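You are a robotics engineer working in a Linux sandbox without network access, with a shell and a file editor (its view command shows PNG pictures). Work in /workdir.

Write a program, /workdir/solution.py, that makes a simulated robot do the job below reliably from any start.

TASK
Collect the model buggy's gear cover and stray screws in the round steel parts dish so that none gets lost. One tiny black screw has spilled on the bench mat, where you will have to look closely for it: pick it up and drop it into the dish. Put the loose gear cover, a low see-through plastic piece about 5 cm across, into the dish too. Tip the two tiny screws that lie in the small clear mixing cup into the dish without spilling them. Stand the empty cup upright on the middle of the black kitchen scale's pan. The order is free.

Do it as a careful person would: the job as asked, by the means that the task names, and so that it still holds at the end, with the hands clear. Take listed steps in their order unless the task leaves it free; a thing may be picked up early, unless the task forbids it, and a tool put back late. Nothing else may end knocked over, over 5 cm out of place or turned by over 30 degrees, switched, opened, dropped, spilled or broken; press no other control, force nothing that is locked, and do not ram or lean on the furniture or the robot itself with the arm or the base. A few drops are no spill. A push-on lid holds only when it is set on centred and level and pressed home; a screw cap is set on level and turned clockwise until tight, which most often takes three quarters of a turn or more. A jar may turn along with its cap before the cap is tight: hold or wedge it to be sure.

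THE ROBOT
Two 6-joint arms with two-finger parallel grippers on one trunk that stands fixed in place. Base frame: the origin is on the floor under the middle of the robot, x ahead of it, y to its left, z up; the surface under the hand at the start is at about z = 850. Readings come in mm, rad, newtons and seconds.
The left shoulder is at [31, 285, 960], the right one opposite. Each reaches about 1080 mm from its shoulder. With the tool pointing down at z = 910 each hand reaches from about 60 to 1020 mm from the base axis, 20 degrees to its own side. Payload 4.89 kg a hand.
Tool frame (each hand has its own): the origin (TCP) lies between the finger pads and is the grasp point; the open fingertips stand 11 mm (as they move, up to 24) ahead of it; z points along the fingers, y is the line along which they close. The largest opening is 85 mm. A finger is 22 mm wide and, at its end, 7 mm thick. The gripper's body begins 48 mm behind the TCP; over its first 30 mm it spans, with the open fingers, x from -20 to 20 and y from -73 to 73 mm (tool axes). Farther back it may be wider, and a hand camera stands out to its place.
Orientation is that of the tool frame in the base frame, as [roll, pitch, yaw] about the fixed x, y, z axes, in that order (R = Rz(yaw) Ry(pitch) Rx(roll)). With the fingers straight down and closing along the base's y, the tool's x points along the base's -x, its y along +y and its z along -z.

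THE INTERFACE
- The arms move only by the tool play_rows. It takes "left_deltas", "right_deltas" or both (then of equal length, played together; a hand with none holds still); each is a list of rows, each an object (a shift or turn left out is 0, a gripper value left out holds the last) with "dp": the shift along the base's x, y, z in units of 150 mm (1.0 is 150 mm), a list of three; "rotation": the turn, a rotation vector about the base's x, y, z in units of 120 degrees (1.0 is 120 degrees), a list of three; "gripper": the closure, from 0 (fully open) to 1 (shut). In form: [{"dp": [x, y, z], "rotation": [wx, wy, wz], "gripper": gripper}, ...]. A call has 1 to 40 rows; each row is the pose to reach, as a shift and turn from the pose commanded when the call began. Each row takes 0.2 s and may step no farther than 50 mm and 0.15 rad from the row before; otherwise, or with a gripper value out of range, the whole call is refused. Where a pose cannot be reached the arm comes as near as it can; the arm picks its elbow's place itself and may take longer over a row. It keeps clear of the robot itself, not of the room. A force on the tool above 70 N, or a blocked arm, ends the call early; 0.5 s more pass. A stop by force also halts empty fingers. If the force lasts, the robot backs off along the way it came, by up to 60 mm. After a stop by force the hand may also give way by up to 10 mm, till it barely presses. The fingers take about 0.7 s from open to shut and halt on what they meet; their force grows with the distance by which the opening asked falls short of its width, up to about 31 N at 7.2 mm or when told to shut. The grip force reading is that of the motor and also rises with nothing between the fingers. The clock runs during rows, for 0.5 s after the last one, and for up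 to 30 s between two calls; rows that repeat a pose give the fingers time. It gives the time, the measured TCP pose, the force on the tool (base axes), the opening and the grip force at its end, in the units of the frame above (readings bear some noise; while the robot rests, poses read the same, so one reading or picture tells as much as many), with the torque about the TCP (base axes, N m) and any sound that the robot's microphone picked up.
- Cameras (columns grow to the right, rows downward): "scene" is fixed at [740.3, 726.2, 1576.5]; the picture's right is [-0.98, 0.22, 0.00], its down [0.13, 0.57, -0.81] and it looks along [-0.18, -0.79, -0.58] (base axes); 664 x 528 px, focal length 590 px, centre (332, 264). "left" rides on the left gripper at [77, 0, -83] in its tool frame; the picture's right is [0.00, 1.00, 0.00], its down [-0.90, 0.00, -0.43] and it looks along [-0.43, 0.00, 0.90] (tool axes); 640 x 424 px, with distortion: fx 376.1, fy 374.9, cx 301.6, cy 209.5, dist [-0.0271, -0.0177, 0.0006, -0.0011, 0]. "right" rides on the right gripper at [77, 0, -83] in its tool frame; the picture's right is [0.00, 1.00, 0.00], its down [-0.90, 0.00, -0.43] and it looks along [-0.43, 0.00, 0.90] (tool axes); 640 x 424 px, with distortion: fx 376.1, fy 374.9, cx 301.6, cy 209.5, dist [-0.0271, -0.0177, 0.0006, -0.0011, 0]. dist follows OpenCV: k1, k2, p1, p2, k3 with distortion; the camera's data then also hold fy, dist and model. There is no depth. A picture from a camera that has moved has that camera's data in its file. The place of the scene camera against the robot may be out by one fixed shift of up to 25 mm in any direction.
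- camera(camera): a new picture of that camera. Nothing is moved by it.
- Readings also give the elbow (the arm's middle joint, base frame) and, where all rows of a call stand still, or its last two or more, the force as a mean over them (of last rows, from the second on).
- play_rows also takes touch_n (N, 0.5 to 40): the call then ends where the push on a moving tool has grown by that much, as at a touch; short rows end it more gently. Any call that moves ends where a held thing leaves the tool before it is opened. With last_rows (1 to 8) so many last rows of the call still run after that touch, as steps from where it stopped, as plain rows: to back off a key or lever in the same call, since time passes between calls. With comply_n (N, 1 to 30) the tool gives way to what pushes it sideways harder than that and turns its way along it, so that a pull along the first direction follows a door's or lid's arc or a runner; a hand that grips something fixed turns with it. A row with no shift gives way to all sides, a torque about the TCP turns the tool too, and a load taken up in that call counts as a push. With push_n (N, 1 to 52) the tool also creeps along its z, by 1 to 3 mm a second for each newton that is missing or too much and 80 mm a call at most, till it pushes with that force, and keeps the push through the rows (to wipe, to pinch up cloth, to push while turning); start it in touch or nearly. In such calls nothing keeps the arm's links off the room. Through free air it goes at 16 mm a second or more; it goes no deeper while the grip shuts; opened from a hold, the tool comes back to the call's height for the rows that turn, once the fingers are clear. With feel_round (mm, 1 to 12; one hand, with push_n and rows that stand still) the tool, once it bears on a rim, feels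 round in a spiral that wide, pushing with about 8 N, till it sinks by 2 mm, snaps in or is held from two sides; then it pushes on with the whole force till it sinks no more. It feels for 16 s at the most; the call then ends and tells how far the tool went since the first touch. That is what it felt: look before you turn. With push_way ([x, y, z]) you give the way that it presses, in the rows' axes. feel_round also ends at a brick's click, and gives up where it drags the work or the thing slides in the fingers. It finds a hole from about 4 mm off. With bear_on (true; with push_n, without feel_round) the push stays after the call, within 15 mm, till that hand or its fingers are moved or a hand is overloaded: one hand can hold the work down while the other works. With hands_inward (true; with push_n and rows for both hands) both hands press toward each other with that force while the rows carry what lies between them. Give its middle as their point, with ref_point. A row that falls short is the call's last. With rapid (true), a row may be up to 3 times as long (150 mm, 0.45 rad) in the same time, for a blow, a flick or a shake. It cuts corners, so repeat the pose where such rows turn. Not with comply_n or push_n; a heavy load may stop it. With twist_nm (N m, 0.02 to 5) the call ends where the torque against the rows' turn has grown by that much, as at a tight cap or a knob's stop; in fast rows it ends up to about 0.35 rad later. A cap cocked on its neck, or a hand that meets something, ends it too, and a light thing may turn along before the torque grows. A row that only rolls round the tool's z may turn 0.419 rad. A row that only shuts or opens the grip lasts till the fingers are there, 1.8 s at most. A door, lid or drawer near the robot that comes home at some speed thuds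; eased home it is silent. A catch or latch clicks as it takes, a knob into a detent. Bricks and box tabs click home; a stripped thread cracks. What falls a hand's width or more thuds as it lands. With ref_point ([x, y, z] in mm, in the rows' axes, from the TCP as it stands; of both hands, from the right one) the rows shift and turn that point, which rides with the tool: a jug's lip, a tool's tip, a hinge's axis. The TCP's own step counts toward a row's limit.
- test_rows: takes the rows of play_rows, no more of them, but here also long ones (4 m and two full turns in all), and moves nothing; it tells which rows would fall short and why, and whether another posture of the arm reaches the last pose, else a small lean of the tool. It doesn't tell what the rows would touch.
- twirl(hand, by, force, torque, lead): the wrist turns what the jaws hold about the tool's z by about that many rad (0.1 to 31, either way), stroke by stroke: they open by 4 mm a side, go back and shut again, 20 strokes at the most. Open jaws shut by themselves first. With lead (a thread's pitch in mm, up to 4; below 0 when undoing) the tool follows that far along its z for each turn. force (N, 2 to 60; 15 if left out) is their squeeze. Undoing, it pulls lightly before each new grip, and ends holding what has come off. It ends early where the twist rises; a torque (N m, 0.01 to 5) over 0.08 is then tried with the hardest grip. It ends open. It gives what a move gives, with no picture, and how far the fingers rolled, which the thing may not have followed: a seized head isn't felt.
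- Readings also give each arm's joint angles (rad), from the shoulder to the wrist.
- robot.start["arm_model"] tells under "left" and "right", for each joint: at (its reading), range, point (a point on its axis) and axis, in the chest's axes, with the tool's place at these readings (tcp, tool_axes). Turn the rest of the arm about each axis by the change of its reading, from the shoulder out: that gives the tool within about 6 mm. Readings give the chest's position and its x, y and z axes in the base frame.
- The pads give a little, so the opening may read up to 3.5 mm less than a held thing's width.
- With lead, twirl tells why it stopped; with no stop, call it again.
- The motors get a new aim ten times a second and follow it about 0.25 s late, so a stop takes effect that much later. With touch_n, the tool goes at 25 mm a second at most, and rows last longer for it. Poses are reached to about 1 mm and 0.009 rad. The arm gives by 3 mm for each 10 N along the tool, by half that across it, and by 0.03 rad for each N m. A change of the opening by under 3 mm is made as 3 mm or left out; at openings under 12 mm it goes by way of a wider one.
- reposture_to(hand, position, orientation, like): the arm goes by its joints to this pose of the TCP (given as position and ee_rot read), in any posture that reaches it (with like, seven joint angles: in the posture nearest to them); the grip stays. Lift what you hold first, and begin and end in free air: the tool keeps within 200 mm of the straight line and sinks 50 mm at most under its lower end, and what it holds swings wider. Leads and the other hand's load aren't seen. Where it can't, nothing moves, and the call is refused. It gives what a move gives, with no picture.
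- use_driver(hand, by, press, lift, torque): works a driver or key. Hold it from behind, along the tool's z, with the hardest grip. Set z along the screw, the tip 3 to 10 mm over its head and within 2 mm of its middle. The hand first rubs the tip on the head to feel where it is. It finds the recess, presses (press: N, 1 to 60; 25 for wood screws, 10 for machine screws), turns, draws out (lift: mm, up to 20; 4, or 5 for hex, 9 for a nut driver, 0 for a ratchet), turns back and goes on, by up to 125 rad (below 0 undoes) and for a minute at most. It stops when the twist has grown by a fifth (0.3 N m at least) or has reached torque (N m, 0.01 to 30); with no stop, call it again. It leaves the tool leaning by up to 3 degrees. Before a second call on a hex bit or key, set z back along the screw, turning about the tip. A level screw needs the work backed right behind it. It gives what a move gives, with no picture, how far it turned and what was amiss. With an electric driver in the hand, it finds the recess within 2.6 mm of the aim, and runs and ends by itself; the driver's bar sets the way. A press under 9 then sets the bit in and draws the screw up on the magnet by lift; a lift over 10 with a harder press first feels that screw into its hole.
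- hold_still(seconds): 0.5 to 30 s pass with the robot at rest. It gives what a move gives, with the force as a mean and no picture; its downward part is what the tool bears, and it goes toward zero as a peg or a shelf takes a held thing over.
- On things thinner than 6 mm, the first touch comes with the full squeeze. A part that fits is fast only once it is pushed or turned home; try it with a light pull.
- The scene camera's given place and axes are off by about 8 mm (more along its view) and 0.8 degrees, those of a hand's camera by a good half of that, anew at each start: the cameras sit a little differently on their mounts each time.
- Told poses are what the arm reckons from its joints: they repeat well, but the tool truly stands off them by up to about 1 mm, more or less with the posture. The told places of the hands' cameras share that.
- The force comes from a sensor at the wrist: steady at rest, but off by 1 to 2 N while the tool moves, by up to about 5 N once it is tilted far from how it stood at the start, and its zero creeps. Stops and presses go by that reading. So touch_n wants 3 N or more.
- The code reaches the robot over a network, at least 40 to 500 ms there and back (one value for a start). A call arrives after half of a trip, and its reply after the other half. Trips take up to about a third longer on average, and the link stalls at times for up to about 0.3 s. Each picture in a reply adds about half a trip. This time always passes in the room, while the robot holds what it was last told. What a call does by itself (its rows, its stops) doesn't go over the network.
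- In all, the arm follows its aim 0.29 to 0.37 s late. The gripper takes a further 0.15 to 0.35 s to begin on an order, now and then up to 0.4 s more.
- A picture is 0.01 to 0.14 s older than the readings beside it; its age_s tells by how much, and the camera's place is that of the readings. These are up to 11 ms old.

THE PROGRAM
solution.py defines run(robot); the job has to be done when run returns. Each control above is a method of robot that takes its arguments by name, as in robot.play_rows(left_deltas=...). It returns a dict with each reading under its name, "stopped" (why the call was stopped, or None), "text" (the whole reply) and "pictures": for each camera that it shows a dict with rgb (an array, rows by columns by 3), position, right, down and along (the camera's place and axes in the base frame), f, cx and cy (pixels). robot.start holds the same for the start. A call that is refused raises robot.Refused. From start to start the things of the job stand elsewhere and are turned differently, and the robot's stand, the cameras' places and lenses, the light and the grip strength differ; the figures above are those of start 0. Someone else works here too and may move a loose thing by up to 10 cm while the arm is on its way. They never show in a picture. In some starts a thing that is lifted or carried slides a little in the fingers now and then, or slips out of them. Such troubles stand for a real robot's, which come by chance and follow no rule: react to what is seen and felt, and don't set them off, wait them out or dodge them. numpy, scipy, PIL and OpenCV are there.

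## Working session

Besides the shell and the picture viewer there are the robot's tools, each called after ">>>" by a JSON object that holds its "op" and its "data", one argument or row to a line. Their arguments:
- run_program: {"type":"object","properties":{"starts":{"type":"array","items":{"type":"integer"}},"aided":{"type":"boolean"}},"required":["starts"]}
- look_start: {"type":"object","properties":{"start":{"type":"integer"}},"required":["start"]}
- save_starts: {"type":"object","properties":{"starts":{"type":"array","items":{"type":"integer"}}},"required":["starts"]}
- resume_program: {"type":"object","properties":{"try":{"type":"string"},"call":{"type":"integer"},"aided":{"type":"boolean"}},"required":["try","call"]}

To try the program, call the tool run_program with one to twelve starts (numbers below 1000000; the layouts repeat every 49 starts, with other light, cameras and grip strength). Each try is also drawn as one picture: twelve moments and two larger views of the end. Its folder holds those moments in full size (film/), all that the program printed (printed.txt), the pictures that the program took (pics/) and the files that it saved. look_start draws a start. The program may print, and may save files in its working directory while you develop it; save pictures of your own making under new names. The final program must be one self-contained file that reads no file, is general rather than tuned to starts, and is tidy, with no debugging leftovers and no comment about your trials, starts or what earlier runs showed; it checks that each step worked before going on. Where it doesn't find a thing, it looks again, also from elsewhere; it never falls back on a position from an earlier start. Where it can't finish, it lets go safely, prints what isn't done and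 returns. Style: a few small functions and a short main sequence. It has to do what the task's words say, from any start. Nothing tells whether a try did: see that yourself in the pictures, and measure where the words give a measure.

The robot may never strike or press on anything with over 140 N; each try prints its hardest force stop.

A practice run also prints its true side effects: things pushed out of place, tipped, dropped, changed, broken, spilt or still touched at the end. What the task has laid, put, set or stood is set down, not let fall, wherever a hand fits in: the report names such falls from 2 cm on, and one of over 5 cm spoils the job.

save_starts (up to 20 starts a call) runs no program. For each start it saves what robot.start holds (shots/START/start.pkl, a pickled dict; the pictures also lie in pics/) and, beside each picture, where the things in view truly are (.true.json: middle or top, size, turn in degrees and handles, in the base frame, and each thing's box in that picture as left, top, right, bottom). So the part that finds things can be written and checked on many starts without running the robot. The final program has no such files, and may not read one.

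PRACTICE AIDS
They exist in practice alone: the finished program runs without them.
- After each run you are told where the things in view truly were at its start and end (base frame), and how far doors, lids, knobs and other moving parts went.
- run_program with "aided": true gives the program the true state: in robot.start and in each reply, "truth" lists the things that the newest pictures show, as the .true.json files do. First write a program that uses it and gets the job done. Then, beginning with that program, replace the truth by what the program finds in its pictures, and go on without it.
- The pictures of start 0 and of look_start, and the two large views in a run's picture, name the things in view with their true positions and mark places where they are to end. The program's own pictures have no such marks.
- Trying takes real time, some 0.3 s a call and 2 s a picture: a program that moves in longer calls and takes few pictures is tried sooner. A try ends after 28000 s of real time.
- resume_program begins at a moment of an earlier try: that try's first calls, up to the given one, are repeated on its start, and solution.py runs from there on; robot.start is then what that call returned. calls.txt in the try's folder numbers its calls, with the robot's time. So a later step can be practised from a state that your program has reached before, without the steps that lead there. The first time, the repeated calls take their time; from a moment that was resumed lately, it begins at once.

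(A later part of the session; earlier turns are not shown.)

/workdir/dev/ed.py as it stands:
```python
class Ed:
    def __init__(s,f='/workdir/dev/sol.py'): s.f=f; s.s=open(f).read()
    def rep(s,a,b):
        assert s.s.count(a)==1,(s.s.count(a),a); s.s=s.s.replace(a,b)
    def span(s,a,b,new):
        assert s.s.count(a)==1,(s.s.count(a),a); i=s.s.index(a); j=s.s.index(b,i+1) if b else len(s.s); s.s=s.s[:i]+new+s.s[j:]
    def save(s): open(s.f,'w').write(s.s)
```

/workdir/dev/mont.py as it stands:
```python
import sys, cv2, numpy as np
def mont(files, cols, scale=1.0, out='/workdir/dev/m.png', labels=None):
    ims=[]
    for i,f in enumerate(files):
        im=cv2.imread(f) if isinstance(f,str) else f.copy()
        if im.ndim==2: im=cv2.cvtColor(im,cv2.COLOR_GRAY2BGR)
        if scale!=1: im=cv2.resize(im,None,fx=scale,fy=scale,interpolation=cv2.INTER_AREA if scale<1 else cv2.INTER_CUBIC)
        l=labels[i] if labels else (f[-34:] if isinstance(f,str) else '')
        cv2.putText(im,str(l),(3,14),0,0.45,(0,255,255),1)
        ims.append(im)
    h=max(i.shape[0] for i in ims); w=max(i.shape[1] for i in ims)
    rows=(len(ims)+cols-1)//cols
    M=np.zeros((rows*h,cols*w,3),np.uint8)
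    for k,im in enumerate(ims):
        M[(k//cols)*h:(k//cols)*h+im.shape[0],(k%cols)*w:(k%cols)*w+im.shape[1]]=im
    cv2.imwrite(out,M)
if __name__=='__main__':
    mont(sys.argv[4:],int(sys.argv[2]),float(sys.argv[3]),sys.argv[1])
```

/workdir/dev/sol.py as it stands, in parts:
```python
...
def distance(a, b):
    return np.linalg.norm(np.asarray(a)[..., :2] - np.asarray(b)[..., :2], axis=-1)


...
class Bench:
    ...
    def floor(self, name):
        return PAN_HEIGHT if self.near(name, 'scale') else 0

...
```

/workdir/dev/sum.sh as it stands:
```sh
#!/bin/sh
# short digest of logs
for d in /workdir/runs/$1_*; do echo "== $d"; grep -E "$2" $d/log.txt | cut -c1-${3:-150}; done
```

>>> {"op": "run_program", "data": {
  "starts": [57,74,106,58,50,51,66,123,84,64],
  "aided": true
}}

```text
start 57: the program ran to its end; ended at 602 s after 313 calls; force stops 0; side effects: none; picture: runs/041_start57/film.png
truly, at the start (base frame, mm): steel parts dish middle [646.0, -195.0, 871.0], turned -172.0 degrees; clear gear cover middle [1002.0, 22.0, 858.0], turned 53.0 degrees; mixing cup middle [691.0, 35.0, 878.0], turned -95.0 degrees; kitchen scale pan top [608.0, 190.0, 868.0], turned -90.0 degrees; kitchen scale tare button middle [504.0, 135.0, 869.0], slid to -0.0 (shut 0.0, open 2.0); kitchen scale middle [590.0, 190.0, 859.0], turned -90.0 degrees
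truly, at the end (base frame, mm): motor screw middle [682.0, -182.0, 867.0], turned -152.0 degrees; steel parts dish middle [646.0, -195.0, 871.0], turned -172.0 degrees; clear gear cover middle [630.0, -181.0, 873.0], turned 62.0 degrees; mixing cup middle [607.0, 189.0, 896.0], turned 174.0 degrees; cover screw middle [662.0, -206.0, 865.0], turned 72.0 degrees; cover screw middle [659.0, -221.0, 865.0], turned -160.0 degrees; kitchen scale pan top [608.0, 190.0, 868.0], turned -90.0 degrees
truly, parts that move: kitchen scale tare button slides from 0 (shut) to 2 (open) mm: -0 at the start, -0 to -0 on the way, -0 at the end; steering knuckle turns from -25 (shut) to 25 (open) degrees: -0 at the start, -0 to -0 on the way, -0 at the end; servo tester switch slides from 0 (shut) to 8 (open) mm: 0 at the start, 0 to 0 on the way, 0 at the end; servo tester knob turns from -70 (shut) to 70 (open) degrees: -0 at the start, -0 to -0 on the way, -0 at the end; front suspension arm turns from -2 (shut) to 11 (open) degrees: -0.1 at the start, -0.2 to -0.1 on the way, -0.2 at the end; tie rod slides from -7 (shut) to 7 (open) mm: -0 at the start, -0 to -0 on the way, -0 at the end; steering bellcrank turns from -25 (shut) to 25 (open) degrees: -0 at the start, -0 to -0 on the way, -0 at the end; front suspension arm turns from -2 (shut) to 11 (open) degrees: -0.1 at the start, -0.1 to -0 on the way, -0 at the end
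126s collect_screw: the screw slipped out of the fingers
185s collect_screw: the screw slipped out of the fingers
310s empty_cup: the cup slipped out of the fingers
371s empty_cup: the cup slipped out of the fingers
443s empty_cup: the cup had fallen over
end 602s 76 pics

start 74: the program ran to its end; ended at 345 s after 179 calls; force stops 0; side effects: none; picture: runs/041_start74/film.png
truly, at the start (base frame, mm): steel parts dish middle [527.0, -226.0, 871.0], turned 168.0 degrees; clear gear cover middle [968.0, -163.0, 858.0], turned -145.0 degrees; mixing cup middle [663.0, 37.0, 878.0], turned 64.0 degrees; kitchen scale pan top [608.0, 190.0, 868.0], turned -90.0 degrees; kitchen scale tare button middle [504.0, 135.0, 869.0], slid to -0.0 (shut 0.0, open 2.0)
truly, at the end (base frame, mm): steel parts dish middle [527.0, -226.0, 871.0], turned 168.0 degrees; clear gear cover middle [520.0, -213.0, 873.0], turned -6.0 degrees; mixing cup middle [609.0, 191.0, 896.0], turned 74.0 degrees; kitchen scale pan top [608.0, 190.0, 868.0], turned -90.0 degrees
truly, parts that move: kitchen scale tare button slides from 0 (shut) to 2 (open) mm: -0 at the start, -0 to -0 on the way, -0 at the end; steering knuckle turns from -25 (shut) to 25 (open) degrees: -0 at the start, -0 to -0 on the way, -0 at the end; servo tester switch slides from 0 (shut) to 8 (open) mm: 0 at the start, 0 to 0 on the way, 0 at the end; servo tester knob turns from -70 (shut) to 70 (open) degrees: -0 at the start, -0 to -0 on the way, -0 at the end; front suspension arm turns from -2 (shut) to 11 (open) degrees: -0.1 at the start, -0.1 to -0.1 on the way, -0.1 at the end; tie rod slides from -7 (shut) to 7 (open) mm: -0 at the start, -0 to -0 on the way, -0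 at the end; steering rack slides from -7 (shut) to 7 (open) mm: -0 at the start, -0 to -0 on the way, -0 at the end; steering bellcrank turns from -25 (shut) to 25 (open) degrees: -0 at the start, -0 to -0 on the way, -0 at the end
269s collect_cover: the cover slipped out of the fingers
end 345s 48 pics

start 106: the program ran to its end; ended at 364 s after 163 calls; force stops 0; side effects: none; picture: runs/041_start106/film.png
truly, at the start (base frame, mm): steel parts dish middle [646.0, -195.0, 871.0], turned -172.0 degrees; clear gear cover middle [1002.0, 22.0, 858.0], turned 53.0 degrees; mixing cup middle [691.0, 35.0, 878.0], turned -95.0 degrees; kitchen scale pan top [608.0, 190.0, 868.0], turned -90.0 degrees; kitchen scale tare button middle [504.0, 135.0, 869.0], slid to -0.0 (shut 0.0, open 2.0)
truly, at the end (base frame, mm): motor screw middle [661.0, -189.0, 866.0], turned -58.0 degrees; steel parts dish middle [646.0, -195.0, 871.0], turned -172.0 degrees; clear gear cover middle [632.0, -183.0, 873.0], turned 53.0 degrees; mixing cup middle [607.0, 188.0, 896.0], turned -83.0 degrees; cover screw middle [689.0, -219.0, 865.0], turned 158.0 degrees; cover screw middle [638.0, -213.0, 865.0], turned -9.0 degrees; kitchen scale pan top [608.0, 190.0, 868.0], turned -90.0 degrees
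truly, parts that move: kitchen scale tare button slides from 0 (shut) to 2 (open) mm: -0 at the start, -0 to -0 on the way, -0 at the end; servo tester switch slides from 0 (shut) to 8 (open) mm: 0 at the start, 0 to 0 on the way, 0 at the end; servo tester knob turns from -70 (shut) to 70 (open) degrees: -0 at the start, -0 to -0 on the way, -0 at the end; front suspension arm turns from -2 (shut) to 11 (open) degrees: -0.1 at the start, -0.1 to -0.1 on the way, -0.1 at the end; tie rod slides from -7 (shut) to 7 (open) mm: -0 at the start, -0 to -0 on the way, -0 at the end; steering rack slides from -7 (shut) to 7 (open) mm: -0 at the start, -0 to -0 on the way, -0 at the end; steering bellcrank turns from -25 (shut) to 25 (open) degrees: -0 at the start, -0 to -0 on the way, -0 at the end; front suspension arm turns from -2 (shut) to 11 (open) degrees: -0.1 at the start, -0.1 to -0.1 on the way, -0.1 at the end
end 364s 46 pics

start 58: the program ran to its end; ended at 469 s after 247 calls; force stops 0; side effects: none; picture: runs/041_start58/film.png
truly, at the start (base frame, mm): steel parts dish middle [434.0, -242.0, 871.0], turned -108.0 degrees; clear gear cover middle [982.0, 200.0, 858.0], turned -91.0 degrees; mixing cup middle [463.0, 39.0, 878.0], turned -125.0 degrees; kitchen scale pan top [508.0, 190.0, 868.0], turned -90.0 degrees; kitchen scale tare button middle [404.0, 135.0, 869.0], slid to -0.0 (shut 0.0, open 2.0); kitchen scale middle [490.0, 190.0, 859.0], turned -90.0 degrees
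truly, at the end (base frame, mm): motor screw middle [464.0, -230.0, 866.0], turned 25.0 degrees; steel parts dish middle [434.0, -242.0, 871.0], turned -108.0 degrees; clear gear cover middle [424.0, -243.0, 874.0], turned -129.0 degrees; mixing cup middle [508.0, 191.0, 896.0], turned -121.0 degrees; cover screw middle [436.0, -265.0, 866.0], turned 57.0 degrees; cover screw middle [443.0, -252.0, 865.0], turned -62.0 degrees; kitchen scale pan top [508.0, 190.0, 868.0], turned -90.0 degrees
truly, parts that move: kitchen scale tare button slides from 0 (shut) to 2 (open) mm: -0 at the start, -0 to -0 on the way, -0 at the end; steering knuckle turns from -25 (shut) to 25 (open) degrees: -0 at the start, -0 to -0 on the way, -0 at the end; servo tester switch slides from 0 (shut) to 8 (open) mm: 0 at the start, 0 to 0 on the way, 0 at the end; front suspension arm turns from -2 (shut) to 11 (open) degrees: -0.1 at the start, -0.1 to -0.1 on the way, -0.1 at the end; servo tester knob turns from -70 (shut) to 70 (open) degrees: -0 at the start, -0 to -0 on the way, -0 at the end; front suspension arm turns from -2 (shut) to 11 (open) degrees: -0.1 at the start, -0.1 to -0.1 on the way, -0.1 at the end; steering bellcrank turns from -25 (shut) to 25 (open) degrees: -0 at the start, -0 to -0 on the way, -0 at the end; steering bellcrank turns from -25 (shut) to 25 (open) degrees: -0 at the start, -0 to -0 on the way, -0 at the end
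312s empty_cup: the cup does not stand empty on the middle of the pan
end 469s 69 pics

start 50: the program ran to its end; ended at 383 s after 163 calls; force stops 0; side effects: none; picture: runs/041_start50/film.png
truly, at the start (base frame, mm): steel parts dish middle [441.0, -257.0, 871.0], turned -23.0 degrees; clear gear cover middle [949.0, -1.0, 858.0], turned -74.0 degrees; mixing cup middle [501.0, -21.0, 878.0], turned -40.0 degrees; kitchen scale pan top [458.0, 290.0, 868.0], turned -90.0 degrees; kitchen scale tare button middle [354.0, 235.0, 869.0], slid to -0.0 (shut 0.0, open 2.0); kitchen scale middle [440.0, 290.0, 859.0], turned -90.0 degrees; ribbed front wheel middle [640.0, 200.0, 877.0], turned 0.0 degrees; front suspension arm middle [638.0, 237.0, 875.0], turned to -0.1 degrees (shut -2.0, open 11.0); tie rod middle [655.0, 232.0, 877.0], slid to -0.0 (shut -7.0, open 7.0); battery pack middle [615.0, -280.0, 858.0], turned -10.0 degrees; steering rack middle [652.0, 276.0, 870.0], slid to -0.0 (shut -7.0, open 7.0); front suspension arm middle [636.0, 314.0, 875.0], turned to -0.1 degrees (shut -2.0, open 11.0); drag link middle [678.0, 258.0, 879.0], slid to -0.0 (shut -6.0, open 6.0); battery pack middle [610.0, -210.0, 858.0], turned -102.0 degrees; steering bellcrank middle [665.0, 266.0, 872.0], turned to -0.0 degrees (shut -25.0, open 25.0); steering bellcrank middle [664.0, 286.0, 872.0], turned to -0.0 degrees (shut -25.0, open 25.0)
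truly, at the end (base frame, mm): motor screw middle [457.0, -287.0, 866.0], turned -63.0 degrees; steel parts dish middle [441.0, -257.0, 871.0], turned -23.0 degrees; clear gear cover middle [460.0, -249.0, 873.0], turned -36.0 degrees; mixing cup middle [460.0, 291.0, 896.0], turned -19.0 degrees; kitchen scale pan top [458.0, 290.0, 868.0], turned -90.0 degrees
truly, parts that move: kitchen scale tare button slides from 0 (shut) to 2 (open) mm: -0 at the start, -0 to -0 on the way, -0 at the end; front suspension arm turns from -2 (shut) to 11 (open) degrees: -0.1 at the start, -0.1 to -0.1 on the way, -0.1 at the end; tie rod slides from -7 (shut) to 7 (open) mm: -0 at the start, -0 to -0 on the way, -0 at the end; steering rack slides from -7 (shut) to 7 (open) mm: -0 at the start, -0 to -0 on the way, -0 at the end; front suspension arm turns from -2 (shut) to 11 (open) degrees: -0.1 at the start, -0.1 to -0.1 on the way, -0.1 at the end; drag link slides from -6 (shut) to 6 (open) mm: -0 at the start, -0 to -0 on the way, -0 at the end; steering bellcrank turns from -25 (shut) to 25 (open) degrees: -0 at the start, -0 to -0 on the way, -0 at the end; steering bellcrank turns from -25 (shut) to 25 (open) degrees: -0 at the start, -0 to -0 on the way, -0 at the end
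end 382s 46 pics

start 51: the program ran to its end; ended at 358 s after 172 calls; force stops 0; side effects: none; picture: runs/041_start51/film.png
truly, at the start (base frame, mm): steel parts dish middle [461.0, -41.0, 871.0], turned 178.0 degrees; clear gear cover middle [984.0, 34.0, 858.0], turned 101.0 degrees; mixing cup middle [555.0, 84.0, 878.0], turned 45.0 degrees; kitchen scale pan top [508.0, 240.0, 868.0], turned -90.0 degrees; kitchen scale middle [490.0, 240.0, 859.0], turned -90.0 degrees; kitchen scale tare button middle [404.0, 185.0, 869.0], slid to -0.0 (shut 0.0, open 2.0); ribbed front wheel middle [688.0, 298.0, 877.0], turned -3.0 degrees; steering knuckle middle [688.0, 292.0, 877.0], turned to -0.0 degrees (shut -25.0, open 25.0); front suspension arm middle [686.0, 264.0, 875.0], turned to -0.1 degrees (shut -2.0, open 11.0); tie rod middle [702.0, 269.0, 877.0], slid to -0.0 (shut -7.0, open 7.0); front suspension arm middle [688.0, 187.0, 875.0], turned to -0.1 degrees (shut -2.0, open 11.0); steering rack middle [702.0, 226.0, 870.0], slid to -0.0 (shut -7.0, open 7.0); steering bellcrank middle [714.0, 236.0, 872.0], turned to -0.0 degrees (shut -25.0, open 25.0); steering knuckle middle [690.0, 160.0, 877.0], turned to -0.0 degrees (shut -25.0, open 25.0); tie rod middle [705.0, 182.0, 877.0], slid to -0.0 (shut -7.0, open 7.0); steering bellcrank middle [715.0, 216.0, 872.0], turned to -0.0 degrees (shut -25.0, open 25.0)
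truly, at the end (base frame, mm): motor screw middle [489.0, -23.0, 866.0], turned -8.0 degrees; steel parts dish middle [461.0, -41.0, 871.0], turned 178.0 degrees; clear gear cover middle [448.0, -31.0, 872.0], turned 74.0 degrees; mixing cup middle [511.0, 243.0, 896.0], turned -26.0 degrees; cover screw middle [457.0, -80.0, 865.0], turned -126.0 degrees; cover screw middle [469.0, -67.0, 865.0], turned -158.0 degrees; kitchen scale pan top [508.0, 240.0, 868.0], turned -90.0 degrees
truly, parts that move: kitchen scale tare button slides from 0 (shut) to 2 (open) mm: -0 at the start, -0 to -0 on the way, -0 at the end; steering knuckle turns from -25 (shut) to 25 (open) degrees: -0 at the start, -0 to -0 on the way, -0 at the end; front suspension arm turns from -2 (shut) to 11 (open) degrees: -0.1 at the start, -0.1 to -0.1 on the way, -0.1 at the end; tie rod slides from -7 (shut) to 7 (open) mm: -0 at the start, -0 to -0 on the way, -0 at the end; front suspension arm turns from -2 (shut) to 11 (open) degrees: -0.1 at the start, -0.1 to -0.1 on the way, -0.1 at the end; steering rack slides from -7 (shut) to 7 (open) mm: -0 at the start, -0 to -0 on the way, -0 at the end; steering bellcrank turns from -25 (shut) to 25 (open) degrees: -0 at the start, -0 to -0 on the way, -0 at the end; steering knuckle turns from -25 (shut) to 25 (open) degrees: -0 at the start, -0 to -0 on the way, -0 at the end
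end 358s 48 pics

start 66: the program ran to its end; ended at 326 s after 166 calls; force stops 0; side effects: none; picture: runs/041_start66/film.png
truly, at the start (base frame, mm): steel parts dish middle [565.0, -93.0, 871.0], turned -90.0 degrees; clear gear cover middle [980.0, 49.0, 858.0], turned 104.0 degrees; mixing cup middle [555.0, 74.0, 878.0], turned 151.0 degrees; kitchen scale pan top [558.0, 240.0, 868.0], turned -90.0 degrees; kitchen scale tare button middle [454.0, 185.0, 869.0], slid to -0.0 (shut 0.0, open 2.0); kitchen scale middle [540.0, 240.0, 859.0], turned -90.0 degrees; front suspension arm middle [736.0, 264.0, 875.0], turned to -0.1 degrees (shut -2.0, open 11.0); steering knuckle middle [738.0, 292.0, 877.0], turned to -0.0 degrees (shut -25.0, open 25.0); front suspension arm middle [738.0, 187.0, 875.0], turned to -0.1 degrees (shut -2.0, open 11.0); ribbed front wheel middle [738.0, 298.0, 877.0], turned -3.0 degrees; steering knuckle middle [740.0, 160.0, 877.0], turned to -0.0 degrees (shut -25.0, open 25.0); ribbed front wheel middle [740.0, 150.0, 877.0], turned 0.0 degrees; tie rod middle [752.0, 269.0, 877.0], slid to -0.0 (shut -7.0, open 7.0); steering rack middle [752.0, 226.0, 870.0], slid to -0.0 (shut -7.0, open 7.0); tie rod middle [755.0, 182.0, 877.0], slid to -0.0 (shut -7.0, open 7.0); steering bellcrank middle [764.0, 236.0, 872.0], turned to -0.0 degrees (shut -25.0, open 25.0)
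truly, at the end (base frame, mm): motor screw middle [582.0, -84.0, 867.0], turned -145.0 degrees; steel parts dish middle [565.0, -93.0, 871.0], turned -90.0 degrees; clear gear cover middle [558.0, -80.0, 875.0], turned 80.0 degrees; mixing cup middle [558.0, 237.0, 896.0], turned 158.0 degrees; cover screw middle [564.0, -100.0, 866.0], turned 64.0 degrees; cover screw middle [588.0, -122.0, 866.0], turned 119.0 degrees; kitchen scale pan top [558.0, 240.0, 868.0], turned -90.0 degrees
truly, parts that move: kitchen scale tare button slides from 0 (shut) to 2 (open) mm: -0 at the start, -0 to -0 on the way, -0 at the end; front suspension arm turns from -2 (shut) to 11 (open) degrees: -0.1 at the start, -0.1 to -0.1 on the way, -0.1 at the end; steering knuckle turns from -25 (shut) to 25 (open) degrees: -0 at the start, -0 to -0 on the way, -0 at the end; front suspension arm turns from -2 (shut) to 11 (open) degrees: -0.1 at the start, -0.1 to -0.1 on the way, -0.1 at the end; steering knuckle turns from -25 (shut) to 25 (open) degrees: -0 at the start, -0 to -0 on the way, -0 at the end; tie rod slides from -7 (shut) to 7 (open) mm: -0 at the start, -0 to -0 on the way, -0 at the end; steering rack slides from -7 (shut) to 7 (open) mm: -0 at the start, -0 to -0 on the way, -0 at the end; steering bellcrank turns from -25 (shut) to 25 (open) degrees: -0 at the start, -0 to -0 on the way, -0 at the end
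end 326s 46 pics

start 123: the program ran to its end; ended at 319 s after 164 calls; force stops 0; side effects: none; picture: runs/041_start123/film.png
truly, at the start (base frame, mm): steel parts dish middle [527.0, -226.0, 871.0], turned 168.0 degrees; clear gear cover middle [968.0, -163.0, 858.0], turned -145.0 degrees; mixing cup middle [663.0, 37.0, 878.0], turned 64.0 degrees; kitchen scale pan top [608.0, 190.0, 868.0], turned -90.0 degrees; kitchen scale tare button middle [504.0, 135.0, 869.0], slid to -0.0 (shut 0.0, open 2.0); kitchen scale middle [590.0, 190.0, 859.0], turned -90.0 degrees
truly, at the end (base frame, mm): steel parts dish middle [527.0, -226.0, 871.0], turned 168.0 degrees; clear gear cover middle [536.0, -213.0, 872.0], turned -54.0 degrees; mixing cup middle [609.0, 191.0, 896.0], turned 74.0 degrees; kitchen scale pan top [608.0, 190.0, 868.0], turned -90.0 degrees
truly, parts that move: kitchen scale tare button slides from 0 (shut) to 2 (open) mm: -0 at the start, -0 to -0 on the way, -0 at the end; steering knuckle turns from -25 (shut) to 25 (open) degrees: -0 at the start, -0 to -0 on the way, -0 at the end; servo tester switch slides from 0 (shut) to 8 (open) mm: 0 at the start, 0 to 0 on the way, 0 at the end; servo tester knob turns from -70 (shut) to 70 (open) degrees: -0 at the start, -0 to -0 on the way, -0 at the end; front suspension arm turns from -2 (shut) to 11 (open) degrees: -0.1 at the start, -0.1 to -0.1 on the way, -0.1 at the end; tie rod slides from -7 (shut) to 7 (open) mm: -0 at the start, -0 to -0 on the way, -0 at the end; steering bellcrank turns from -25 (shut) to 25 (open) degrees: -0 at the start, -0 to -0 on the way, -0 at the end; front suspension arm turns from -2 (shut) to 11 (open) degrees: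 -0.1 at the start, -0.1 to -0.1 on the way, -0.1 at the end
end 319s 46 pics

start 84: the program ran to its end; ended at 294 s after 162 calls; force stops 0; side effects: none; picture: runs/041_start84/film.png
truly, at the start (base frame, mm): steel parts dish middle [570.0, -373.0, 871.0], turned -101.0 degrees; clear gear cover middle [999.0, -181.0, 858.0], turned -152.0 degrees; mixing cup middle [489.0, -134.0, 878.0], turned 154.0 degrees; kitchen scale pan top [608.0, 140.0, 868.0], turned -90.0 degrees; kitchen scale tare button middle [504.0, 85.0, 869.0], slid to -0.0 (shut 0.0, open 2.0)
truly, at the end (base frame, mm): steel parts dish middle [570.0, -373.0, 871.0], turned -101.0 degrees; clear gear cover middle [556.0, -363.0, 873.0], turned 153.0 degrees; mixing cup middle [610.0, 141.0, 896.0], turned 169.0 degrees; kitchen scale pan top [608.0, 140.0, 868.0], turned -90.0 degrees
truly, parts that move: kitchen scale tare button slides from 0 (shut) to 2 (open) mm: -0 at the start, -0 to -0 on the way, -0 at the end; servo tester switch slides from 0 (shut) to 8 (open) mm: 0 at the start, 0 to 0 on the way, 0 at the end; servo tester knob turns from -70 (shut) to 70 (open) degrees: -0 at the start, -0 to -0 on the way, -0 at the end; steering knuckle turns from -25 (shut) to 25 (open) degrees: -0 at the start, -0 to -0 on the way, -0 at the end; front suspension arm turns from -2 (shut) to 11 (open) degrees: -0.1 at the start, -0.1 to -0.1 on the way, -0.1 at the end; tie rod slides from -7 (shut) to 7 (open) mm: -0 at the start, -0 to -0 on the way, -0 at the end; steering bellcrank turns from -25 (shut) to 25 (open) degrees: -0 at the start, -0 to -0 on the way, -0 at the end; pit stand turntable turns from 0 (shut) to 360 (open) degrees: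 30 at the start, 30 to 30 on the way, 30 at the end
end 294s 46 pics

start 64: the program ran to its end; ended at 387 s after 205 calls; force stops 0; side effects: none; picture: runs/041_start64/film.png
truly, at the start (base frame, mm): steel parts dish middle [427.0, -169.0, 871.0], turned 75.0 degrees; clear gear cover middle [951.0, -61.0, 858.0], turned -110.0 degrees; mixing cup middle [468.0, 145.0, 878.0], turned 38.0 degrees; kitchen scale pan top [458.0, 290.0, 868.0], turned -90.0 degrees; kitchen scale middle [440.0, 290.0, 859.0], turned -90.0 degrees; front suspension arm middle [636.0, 314.0, 875.0], turned to -0.1 degrees (shut -2.0, open 11.0); kitchen scale tare button middle [354.0, 235.0, 869.0], slid to -0.0 (shut 0.0, open 2.0); front suspension arm middle [638.0, 237.0, 875.0], turned to -0.1 degrees (shut -2.0, open 11.0); steering knuckle middle [638.0, 342.0, 877.0], turned to -0.0 degrees (shut -25.0, open 25.0); ribbed front wheel middle [638.0, 348.0, 877.0], turned -3.0 degrees; steering knuckle middle [640.0, 210.0, 877.0], turned to -0.0 degrees (shut -25.0, open 25.0); tie rod middle [652.0, 319.0, 877.0], slid to -0.0 (shut -7.0, open 7.0); ribbed front wheel middle [640.0, 200.0, 877.0], turned 0.0 degrees; tie rod middle [655.0, 232.0, 877.0], slid to -0.0 (shut -7.0, open 7.0); steering bellcrank middle [664.0, 286.0, 872.0], turned to -0.0 degrees (shut -25.0, open 25.0); steering bellcrank middle [665.0, 266.0, 872.0], turned to -0.0 degrees (shut -25.0, open 25.0)
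truly, at the end (base frame, mm): motor screw middle [441.0, -201.0, 866.0], turned 155.0 degrees; steel parts dish middle [427.0, -169.0, 871.0], turned 75.0 degrees; clear gear cover middle [408.0, -174.0, 873.0], turned -168.0 degrees; mixing cup middle [458.0, 288.0, 896.0], turned 38.0 degrees; kitchen scale pan top [458.0, 290.0, 868.0], turned -90.0 degrees
truly, parts that move: front suspension arm turns from -2 (shut) to 11 (open) degrees: -0.1 at the start, -0.1 to -0.1 on the way, -0.1 at the end; kitchen scale tare button slides from 0 (shut) to 2 (open) mm: -0 at the start, -0 to -0 on the way, -0 at the end; front suspension arm turns from -2 (shut) to 11 (open) degrees: -0.1 at the start, -0.1 to -0.1 on the way, -0.1 at the end; steering knuckle turns from -25 (shut) to 25 (open) degrees: -0 at the start, -0 to -0 on the way, -0 at the end; steering knuckle turns from -25 (shut) to 25 (open) degrees: -0 at the start, -0 to -0 on the way, -0 at the end; tie rod slides from -7 (shut) to 7 (open) mm: -0 at the start, -0 to -0 on the way, -0 at the end; steering bellcrank turns from -25 (shut) to 25 (open) degrees: -0 at the start, -0 to -0 on the way, -0 at the end; steering bellcrank turns from -25 (shut) to 25 (open) degrees: -0 at the start, -0 to -0 on the way, -0 at the end
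250s empty_cup: the cup does not stand empty on the middle of the pan
end 387s 56 pics
```

```bash
cd /workdir; sh dev/sum.sh 041 'grip 25|cover lie|grip pose cover|STOP|SOUND|cover in' 135 | grep -v "888\.\|89[0-9]\.  " | cut -c1-135; python3 dev/endview.py 041 57:646,-195 74:527,-226 106:646,-195 58:434,-242 50:441,-257 51:461,-41 66:565,-93 123:527,-226 84:570,-373 64:427,-169
```

```text
== /workdir/runs/041_start106
 282.2 p40 cover lie [1003.    17.     1.9] err [ 1. -5.] angle err 10
 282.2 p40 grip pose cover left [999.  20. 877. -33.  29.] turn -10 [8, 8, -32, -44]
 293.8 p40 grip 25 35.7
 334.5 p42 cover in dish True
== /workdir/runs/041_start123
 244.3 p40 cover lie [ 969.  -159.     4.5] err [1. 4.] angle err -2
 244.3 p40 grip pose cover right [ 966. -155.  877.  -54.   28.] turn -70 [8, 8, 8, -138]
 263.7 p40 grip 25 33.1
 292.6 p42 cover in dish True
== /workdir/runs/041_start50
 306.2 p40 cover lie [943.    2.    5.8] err [-6.  3.] angle err -3
 306.2 p40 grip pose cover right [939.   3. 877. -14.  22.] turn -40 [8, 8, 8, 8]
 318.5 p40 grip 25 34.7
 350.3 p42 cover in dish True
== /workdir/runs/041_start51
 285.4 p42 cover lie [988.   31.    2.6] err [ 4. -3.] angle err 2
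 285.4 p42 grip pose cover left [984.  33. 877. -23.  23.] turn 0 [8, 8, 8, 8]
 295.0 p42 grip 25 34.7
 305.3 p43 grip pose cover left [447. -32. 891. -49.  23.] turn 0 [-20, -20, -20, -20]
 332.4 p44 cover in dish True
== /workdir/runs/041_start57
 125.5 p28 STOP stopped in row 6 (right hand): the held thing left the tool; the commanded pose is now the measured one [259.7, 539.5, 
 184.6 p32 STOP stopped in row 14 (left hand): the held thing left the tool; the commanded pose is now the measured one [782.6, -172.6,
 184.6 p32 SOUND thud
 309.8 p42 STOP stopped in row 15 (right hand): the held thing left the tool; the commanded pose is now the measured one [260.0, 539.5,
 371.3 p51 STOP stopped in row 6 (right hand): the held thing left the tool; the commanded pose is now the measured one [260.0, 539.5, 
 529.0 p70 cover lie [1002.    18.     1.9] err [ 0. -4.] angle err 10
 529.0 p70 grip pose cover left [998.  21. 877. -33.  29.] turn -10 [8, 8, 0, -36]
 538.9 p70 grip 25 36.0
 575.7 p72 cover in dish True
== /workdir/runs/041_start58
 392.9 p63 cover lie [979.  206.    5.4] err [-3.  6.] angle err -6
 392.9 p63 grip pose cover left [978. 207. 876. -23.   9.] turn -10 [8, 2, -16, -123]
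 404.4 p63 grip 25 34.8
 443.2 p65 cover in dish True
== /workdir/runs/041_start64
 321.7 p50 cover lie [949.  -57.    5.2] err [-2.  4.] angle err 3
 321.7 p50 grip pose cover right [948. -61. 877.  82.  25.] turn 60 [8, 8, 8, 8]
 332.8 p50 grip 25 35.9
 359.6 p52 cover in dish True
== /workdir/runs/041_start66
 257.1 p40 cover lie [985.   45.    2.6] err [ 5. -4.] angle err -1
 257.1 p40 grip pose cover left [982.  46. 877. -22.  21.] turn 0 [8, 8, 8, 2]
 265.9 p40 grip 25 34.4
 274.9 p41 grip pose cover left [559. -81. 891. -45.  22.] turn 0 [-20, -20, -20, -20]
 301.5 p42 cover in dish True
== /workdir/runs/041_start74
 245.4 p40 cover lie [ 970.  -158.     4.5] err [2. 5.] angle err -2
 245.4 p40 grip pose cover right [ 967. -154.  877.  -54.   29.] turn -70 [8, 8, 0, -138]
 263.8 p40 grip 25 35.2
 269.2 p40 STOP stopped in row 8 (right hand): the held thing left the tool; the commanded pose is now the measured one [259.8, 539.7, 
 282.7 p42 cover lie [ 867.  -139.     0.3] err [-4. -1.] angle err 3
 282.7 p42 grip pose cover right [ 867. -139.  874.   -1.    0.] turn -20 [-4, -10, -16, -16]
 293.1 p42 grip 25 34.8
 318.8 p44 cover in dish True
== /workdir/runs/041_start84
 236.0 p40 cover lie [ 999.  -177.     4.4] err [0. 4.] angle err -5
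 236.0 p40 grip pose cover right [ 997. -179.  877.   35.   15.] turn 20 [8, 8, 8, 2]
 245.1 p40 grip 25 35.6
 269.5 p42 cover in dish True
```

View /workdir/dev/m.png

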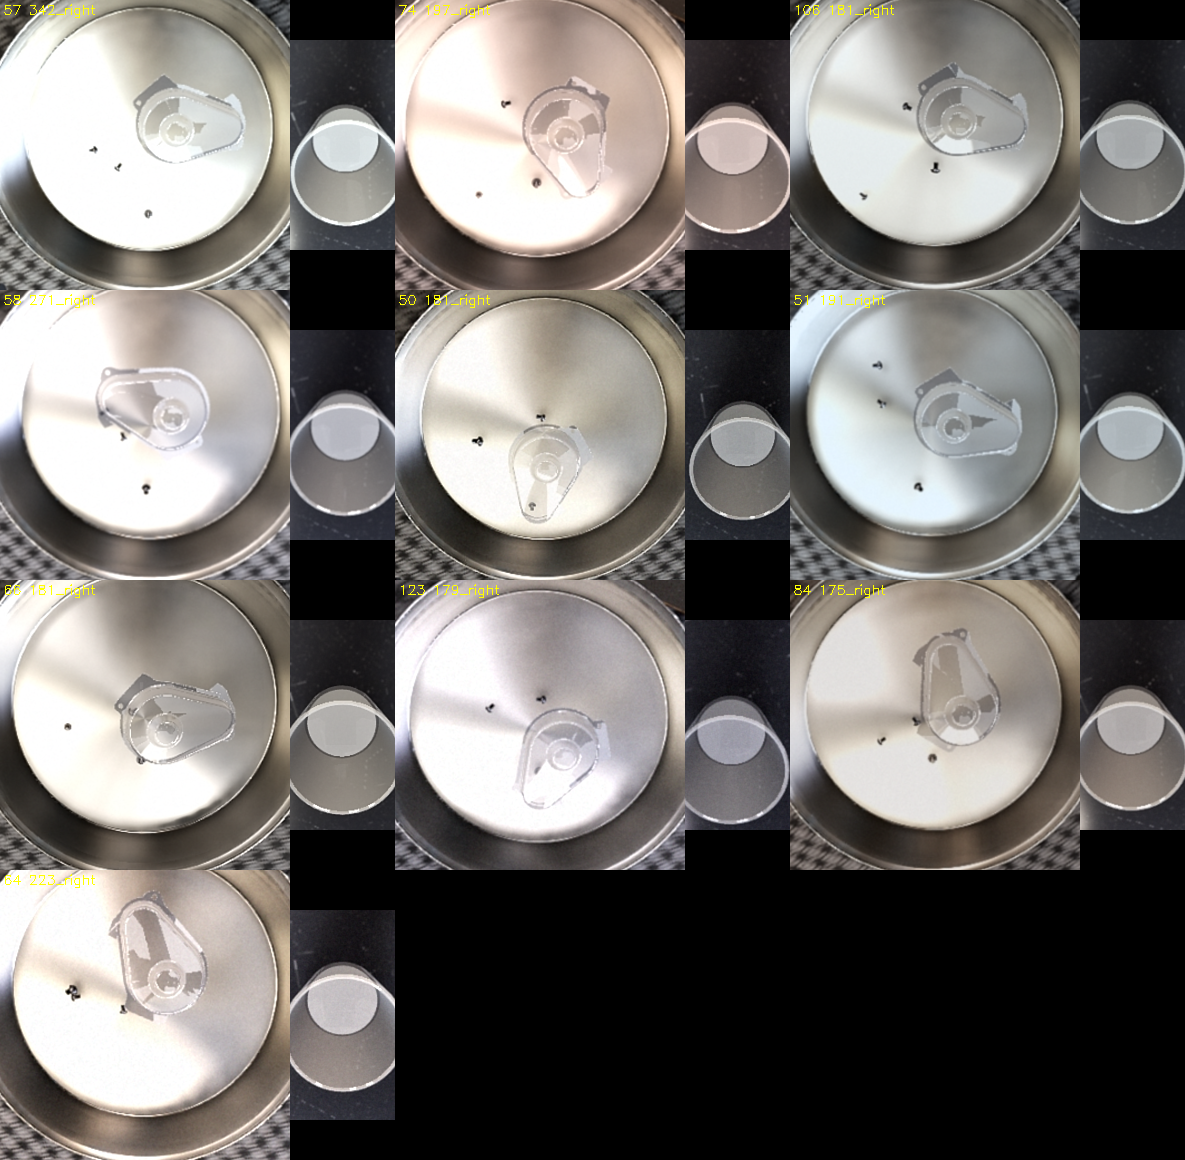

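```bash
cd /workdir; sed -n 10,75p runs/041_start57/log.txt | sed 's/stopped in row.*measured one//' | cut -c1-150; for s in 58 64; do echo == $s; grep -E "cup lie|find cup|##" runs/041_start$s/log.txt | cut -c1-130; done
```

```text
 109.9 p28 grip pose screw right [927. -42. 877.  43.  10.] turn 20 [1, 1, 1, -9]
 116.4 p28 grip 18 18.3
 120.4 p28 touch [927. -42. 871.  43.  10.] [927. -41. 877.  43.  10.]
 121.6 p28 short [927. -41. 875.  43.  10.] [928. -41. 877.  43.  10.]
 123.8 p28 grip 0 4.3
 125.5 p28 STOP  [259.7, 539.5, 1199.7] [927.6, -41.9, 881.5]
 125.5 p28 ## collect_screw: the screw slipped out of the fingers
 127.7 p28 grip 16.0 16.0
 135.6 p29 specks 1 1.25 [911.4 -39.9] [5.  1.5 1.4] err [-0.6  1.1]
 138.9 p30 specks 1 1.25 [911.4 -39.4] [4.1 1.5 1.3] err [-0.6  1.6]
 162.3 p32 grip pose screw left [909. -40. 877.  22.  22.] turn 50 [1, 1, -11, -11]
 169.8 p32 grip 18 18.1
 174.5 p32 touch [909. -40. 871.  22.  22.] [909. -40. 876.  22.  22.]
 178.0 p32 grip 0 4.3
 180.0 p32 short [908. -40. 883.  22.  22.] [909. -40. 881.  22.  22.]
 180.0 p32 detour [909.3 -40.3] [ 934.  -124.9] [ 658.7 -209.5]
 184.6 p32 STOP  [782.6, -172.6, 917.6] [260.0, -539.9, 1200.0]
 184.6 p32 SOUND thud
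 184.6 p32 ## collect_screw: the screw slipped out of the fingers
 186.8 p32 grip 16.0 16.0
 205.8 p33 specks 1 1.25 [ 847.4 -148. ] [5.9 1.7 1.4] err [1.4 1. ]
 209.3 p34 specks 1 1.25 [ 845.9 -148. ] [5.6 1.8 1.7] err [-0.1  1. ]
 218.0 p36 grip pose screw right [ 848. -149.  875.  -41.    0.] turn -60 [1, 1, 1, 1]
 224.8 p36 grip 18 18.3
 230.4 p36 touch [ 848. -149.  869.  -41.    0.] [ 848. -149.  875.  -41.    0.]
 234.3 p36 grip 0 4.3
 236.3 p36 detour [ 847.7 -149.1] [ 780.8 -167.7] [ 663.9 -186.3]
 242.2 p37 find dish 1 [ 650. -194.    0.] score 0.68 err [4. 1.]
 249.6 p37 grip 20.3 20.0
 256.4 p38 find dish 1 [ 646. -196.    0.] score 0.78 err [ 0. -1.]
 256.4 p38 floor 64 [36.5 15.5] ['0.22', '0.03', '0.03']
 264.8 p40 find scale 2 [590. 190.   0.] score 0.96 err [0. 0.]
 271.0 p41 find cup 1 [692.  36.   0.] score 0.92 err [1. 1.]
 271.0 p41 grip pose cup right [690.  35. 889.  36.  50.] turn 0 [20, 20, 20, 8]
 280.1 p41 grip 37 44.4
 282.1 p41 detour [690.6  34.2] [668.3 -80.9] [ 646. -196.]
 290.8 p42 find dish 1 [ 650. -198.    0.] score 0.43 err [ 4. -3.]
 305.7 p42 grip pose cup right [606. 188. 907.  48.  50.] turn 0 [17, 17, 17, 17]
 305.7 p42 detour [ 644.6 -183.8] [625.5 -47.8] [606.5 188.3]
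 309.8 p42 STOP  [260.0, 539.5, 1200.0] [615.2, 73.6, 928.5]
 309.8 p42 ## empty_cup: the cup slipped out of the fingers
 323.0 p44 find scale 2 [590. 190.   0.] score 0.96 err [0. 0.]
 332.4 p46 cup lie floor 0 0.30 [662.4 127.3   3.1] 84 err [  3.4 104.3] true {'tilt': 86, 'yaw': -93.0}
 343.6 p49 find cup 3 [662.  28.   0.] score 0.74 err [3. 5.]
 352.0 p51 cup lie floor 0 0.35 [661.   24.    0.5] 84 err [2. 1.] true {'tilt': 86, 'yaw': -93.0}
 361.2 p51 grip 35 44.0
 363.2 p51 grip pose cup right [654.  19. 885.  36.  50.] turn 0 [16, 16, 16, 16]
 371.3 p51 STOP  [260.0, 539.5, 1200.0] [653.8, 19.1, 894.9]
 371.3 p51 ## empty_cup: the cup slipped out of the fingers
 384.3 p53 find scale 2 [590. 190.   0.] score 0.96 err [0. 0.]
 394.2 p55 cup lie floor 0 0.19 [616.6  68.1   5.9] 84 err [-174.4   47.1] true {'tilt': 86, 'yaw': 158.0}
 405.4 p58 find cup 3 [792.  26.   0.] score 0.58 err [1. 5.]
 414.2 p60 cup lie floor 0 0.43 [793.   22.    1.2] 84 err [2. 1.] true {'tilt': 86, 'yaw': 158.0}
 426.4 p60 grip 35 43.5
 428.4 p60 grip pose cup right [787.  16. 885.  41.  50.] turn 10 [16, 16, 16, 16]
 437.2 p60 touch [787.  16. 869.  41.  50.] [787.  16. 892.  41.  50.]
 443.1 p60 ## empty_cup: the cup had fallen over
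 450.9 p62 find scale 2 [590. 190.   0.] score 0.96 err [0. 0.]
 461.1 p64 cup lie floor 0 0.44 [780.9  17.    0. ] 0 err [0.9 1. ] true {'tilt': 0, 'yaw': 156.0}
 461.1 p64 grip pose cup right [779.  16. 889.  31.  50.] turn 0 [20, 20, 20, 20]
 473.2 p64 grip 37 44.4
 475.2 p64 grip pose cup right [606. 188. 907.  48.  50.] turn 0 [17, 17, 17, 17]
 475.2 p64 detour [779.   15.8] [617.7  77. ] [606.5 188.3]
 485.0 p64 touch [606. 188. 891.  48.  50.] [607. 188. 906.  48.  50.]
 498.0 p66 find scale 2 [590. 190.   0.] score 0.96 err [0. 0.]
 507.3 p68 cup lie floor 18 0.63 [607.1 189.9   0. ] 0 err [0.1 0.9] true {'tilt': 0, 'yaw': 174.0}
== 58
  61.4 p24 find cup 24 [464.  38.   0.] score 0.74 err [ 1. -1.]
 181.2 p33 find cup 1 [462.  38.   0.] score 0.91 err [-1. -1.]
 248.6 p38 cup lie floor 18 0.18 [555.  225.8   0. ] 0 err [-0.  -0.2] true {'tilt': 0, 'yaw': -122.0}
 259.7 p41 find cup 3 None score 0.09 err None
 267.5 p43 cup lie floor 18 0.30 [413.  189.    4.9] 84 err [-142.  -37.] true {'tilt': 0, 'yaw': -122.0}
 276.5 p45 cup lie floor 18 0.29 [413.  192.    4.7] 84 err [-142.  -34.] true {'tilt': 0, 'yaw': -122.0}
 285.6 p47 cup lie floor 18 0.19 [533.  136.    4.7] 84 err [-22. -90.] true {'tilt': 0, 'yaw': -122.0}
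 294.4 p49 cup lie floor 18 0.21 [556. 226.   0.] 0 err [1. 0.] true {'tilt': 0, 'yaw': -122.0}
 303.5 p51 cup lie floor 18 0.19 [618.  145.    4.2] 84 err [ 63. -81.] true {'tilt': 0, 'yaw': -122.0}
 312.5 p53 cup lie floor 18 0.49 [555. 226.   0.] 0 err [0. 0.] true {'tilt': 0, 'yaw': -122.0}
 312.5 p53 ## empty_cup: the cup does not stand empty on the middle of the pan
 330.2 p57 cup lie floor 18 0.56 [555. 226.   0.] 0 err [0. 0.] true {'tilt': 0, 'yaw': -122.0}
 372.6 p61 cup lie floor 18 0.65 [506.7 191.3   0. ] 0 err [-1.3  0.3] true {'tilt': 0, 'yaw': -121.0}
 461.4 p69 cup lie floor 18 0.65 [507.7 191.3   0. ] 0 err [-0.3  0.3] true {'tilt': 0, 'yaw': -121.0}
== 64
  59.0 p24 find cup 24 [468. 146.   0.] score 0.76 err [0. 1.]
 175.7 p33 find cup 1 [468. 144.   0.] score 0.84 err [ 0. -1.]
 242.4 p38 cup lie floor 18 0.39 [507.1 261.9   0. ] 0 err [ 0.1 -0.1] true {'tilt': 0, 'yaw': 34.0}
 250.2 p40 cup lie floor 18 0.70 [507.1 260.9   0. ] 0 err [ 0.1 -1.1] true {'tilt': 0, 'yaw': 34.0}
 250.2 p40 ## empty_cup: the cup does not stand empty on the middle of the pan
 267.4 p44 cup lie floor 18 0.67 [507.1 261.9   0. ] 0 err [ 0.1 -0.1] true {'tilt': 0, 'yaw': 34.0}
 308.4 p48 cup lie floor 18 0.69 [459.  288.1   0. ] 0 err [1.  0.1] true {'tilt': 0, 'yaw': 38.0}
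 377.0 p56 cup lie floor 18 0.70 [459.  288.1   0. ] 0 err [1.  0.1] true {'tilt': 0, 'yaw': 38.0}
```

```bash
cd /workdir/dev; python3 - <<'E'
from ed import Ed
e=Ed()
e.rep("""            if score < (0.36 if bench.floor('cup') else 0.26):
                break
            if distance(near, bench.places['cup']) < 20:
                return tilt, views
""","""            clear, centred = score > (0.36 if bench.floor('cup') else 0.26), distance(near, bench.places['cup']) < 20
            if clear and centred:
                return tilt, views
            if not clear and (centred or tilt):  # a faint standing cup at the picture's side is worth another look
                break
""")
e.save()
E
python3 -m pyflakes sol.py 2>&1 | head; awk 'length>130' sol.py | cut -c1-170; grep -n "#" sol.py | grep -v "^[0-9]*:# ---" | cut -c1-170; cp sol.py sol_042.py; cp sol.py ../solution.py; grep -c "_log\|open(" ../solution.py
```

```text
python3.13: No module named pyflakes
19:WEAVE = np.array([[0.0269, 0.0806], [0.0806, -0.0269]])  # the mat's checks, in cycles per mm
20:DISH_FLOOR, DISH_RIM, PAN_HEIGHT, CUP_HEIGHT = 14, 42, 18, 55  # above the mat
21:PAN_AHEAD = 18  # the pan's middle from the scale's, away from the display
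22:CAMERA = np.array([77.0, 0.0, -83.0])  # in the tool frame
23:CUP_LEAN, POUR_TILT, LYING = np.radians([50, 123, 84])  # the hand's lean at an upright cup; tilts of the cup
24:FAINT, CLEAR = 1.25, 2.9  # scores of a speck that may be a screw
25:NO_BENCH = 1  # marks the height map before the bench's edge, where nothing stands but no mat lies
31:# How a thing is held: the tool point that comes to it, that point's height, the opening before the grip
32:# and in it, the widths that prove a sound hold, the radius of the load, the cost of a rad of lean, and the
33:# costs of pads that stand 0, 15, ... 90 degrees askew to its length, where it may be squeezed out.
73:CHART, FINE_CHART = (grid((700, -50), (460, 600), step) for step in (CELL, 1))  # the mapped part of the bench
74:PATCH = grid((0, 0), 170, CELL)  # the ground of a template
276:# For each thing: its templates, the least score from close by, the range to look from, and the aims along the heading.
512:            else:  # places that were ruled out get another chance
637:        if grip is COVER:  # leaning pads reach below the top of its low wall only near their corner
639:        if grip is SCREW:  # leaning pads come down to the mat only near their corner; level ones do all along
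679:    if grip is not SCREW:  # from now on, look-alikes that have stood on the bench all along are ruled out
811:            if not clear and (centred or tilt):  # a faint standing cup at the picture's side is worth another look
924:    for step in dict.fromkeys(undone + [empty_cup]):  # what was in the way is gone now; the cup may have been moved
0
```

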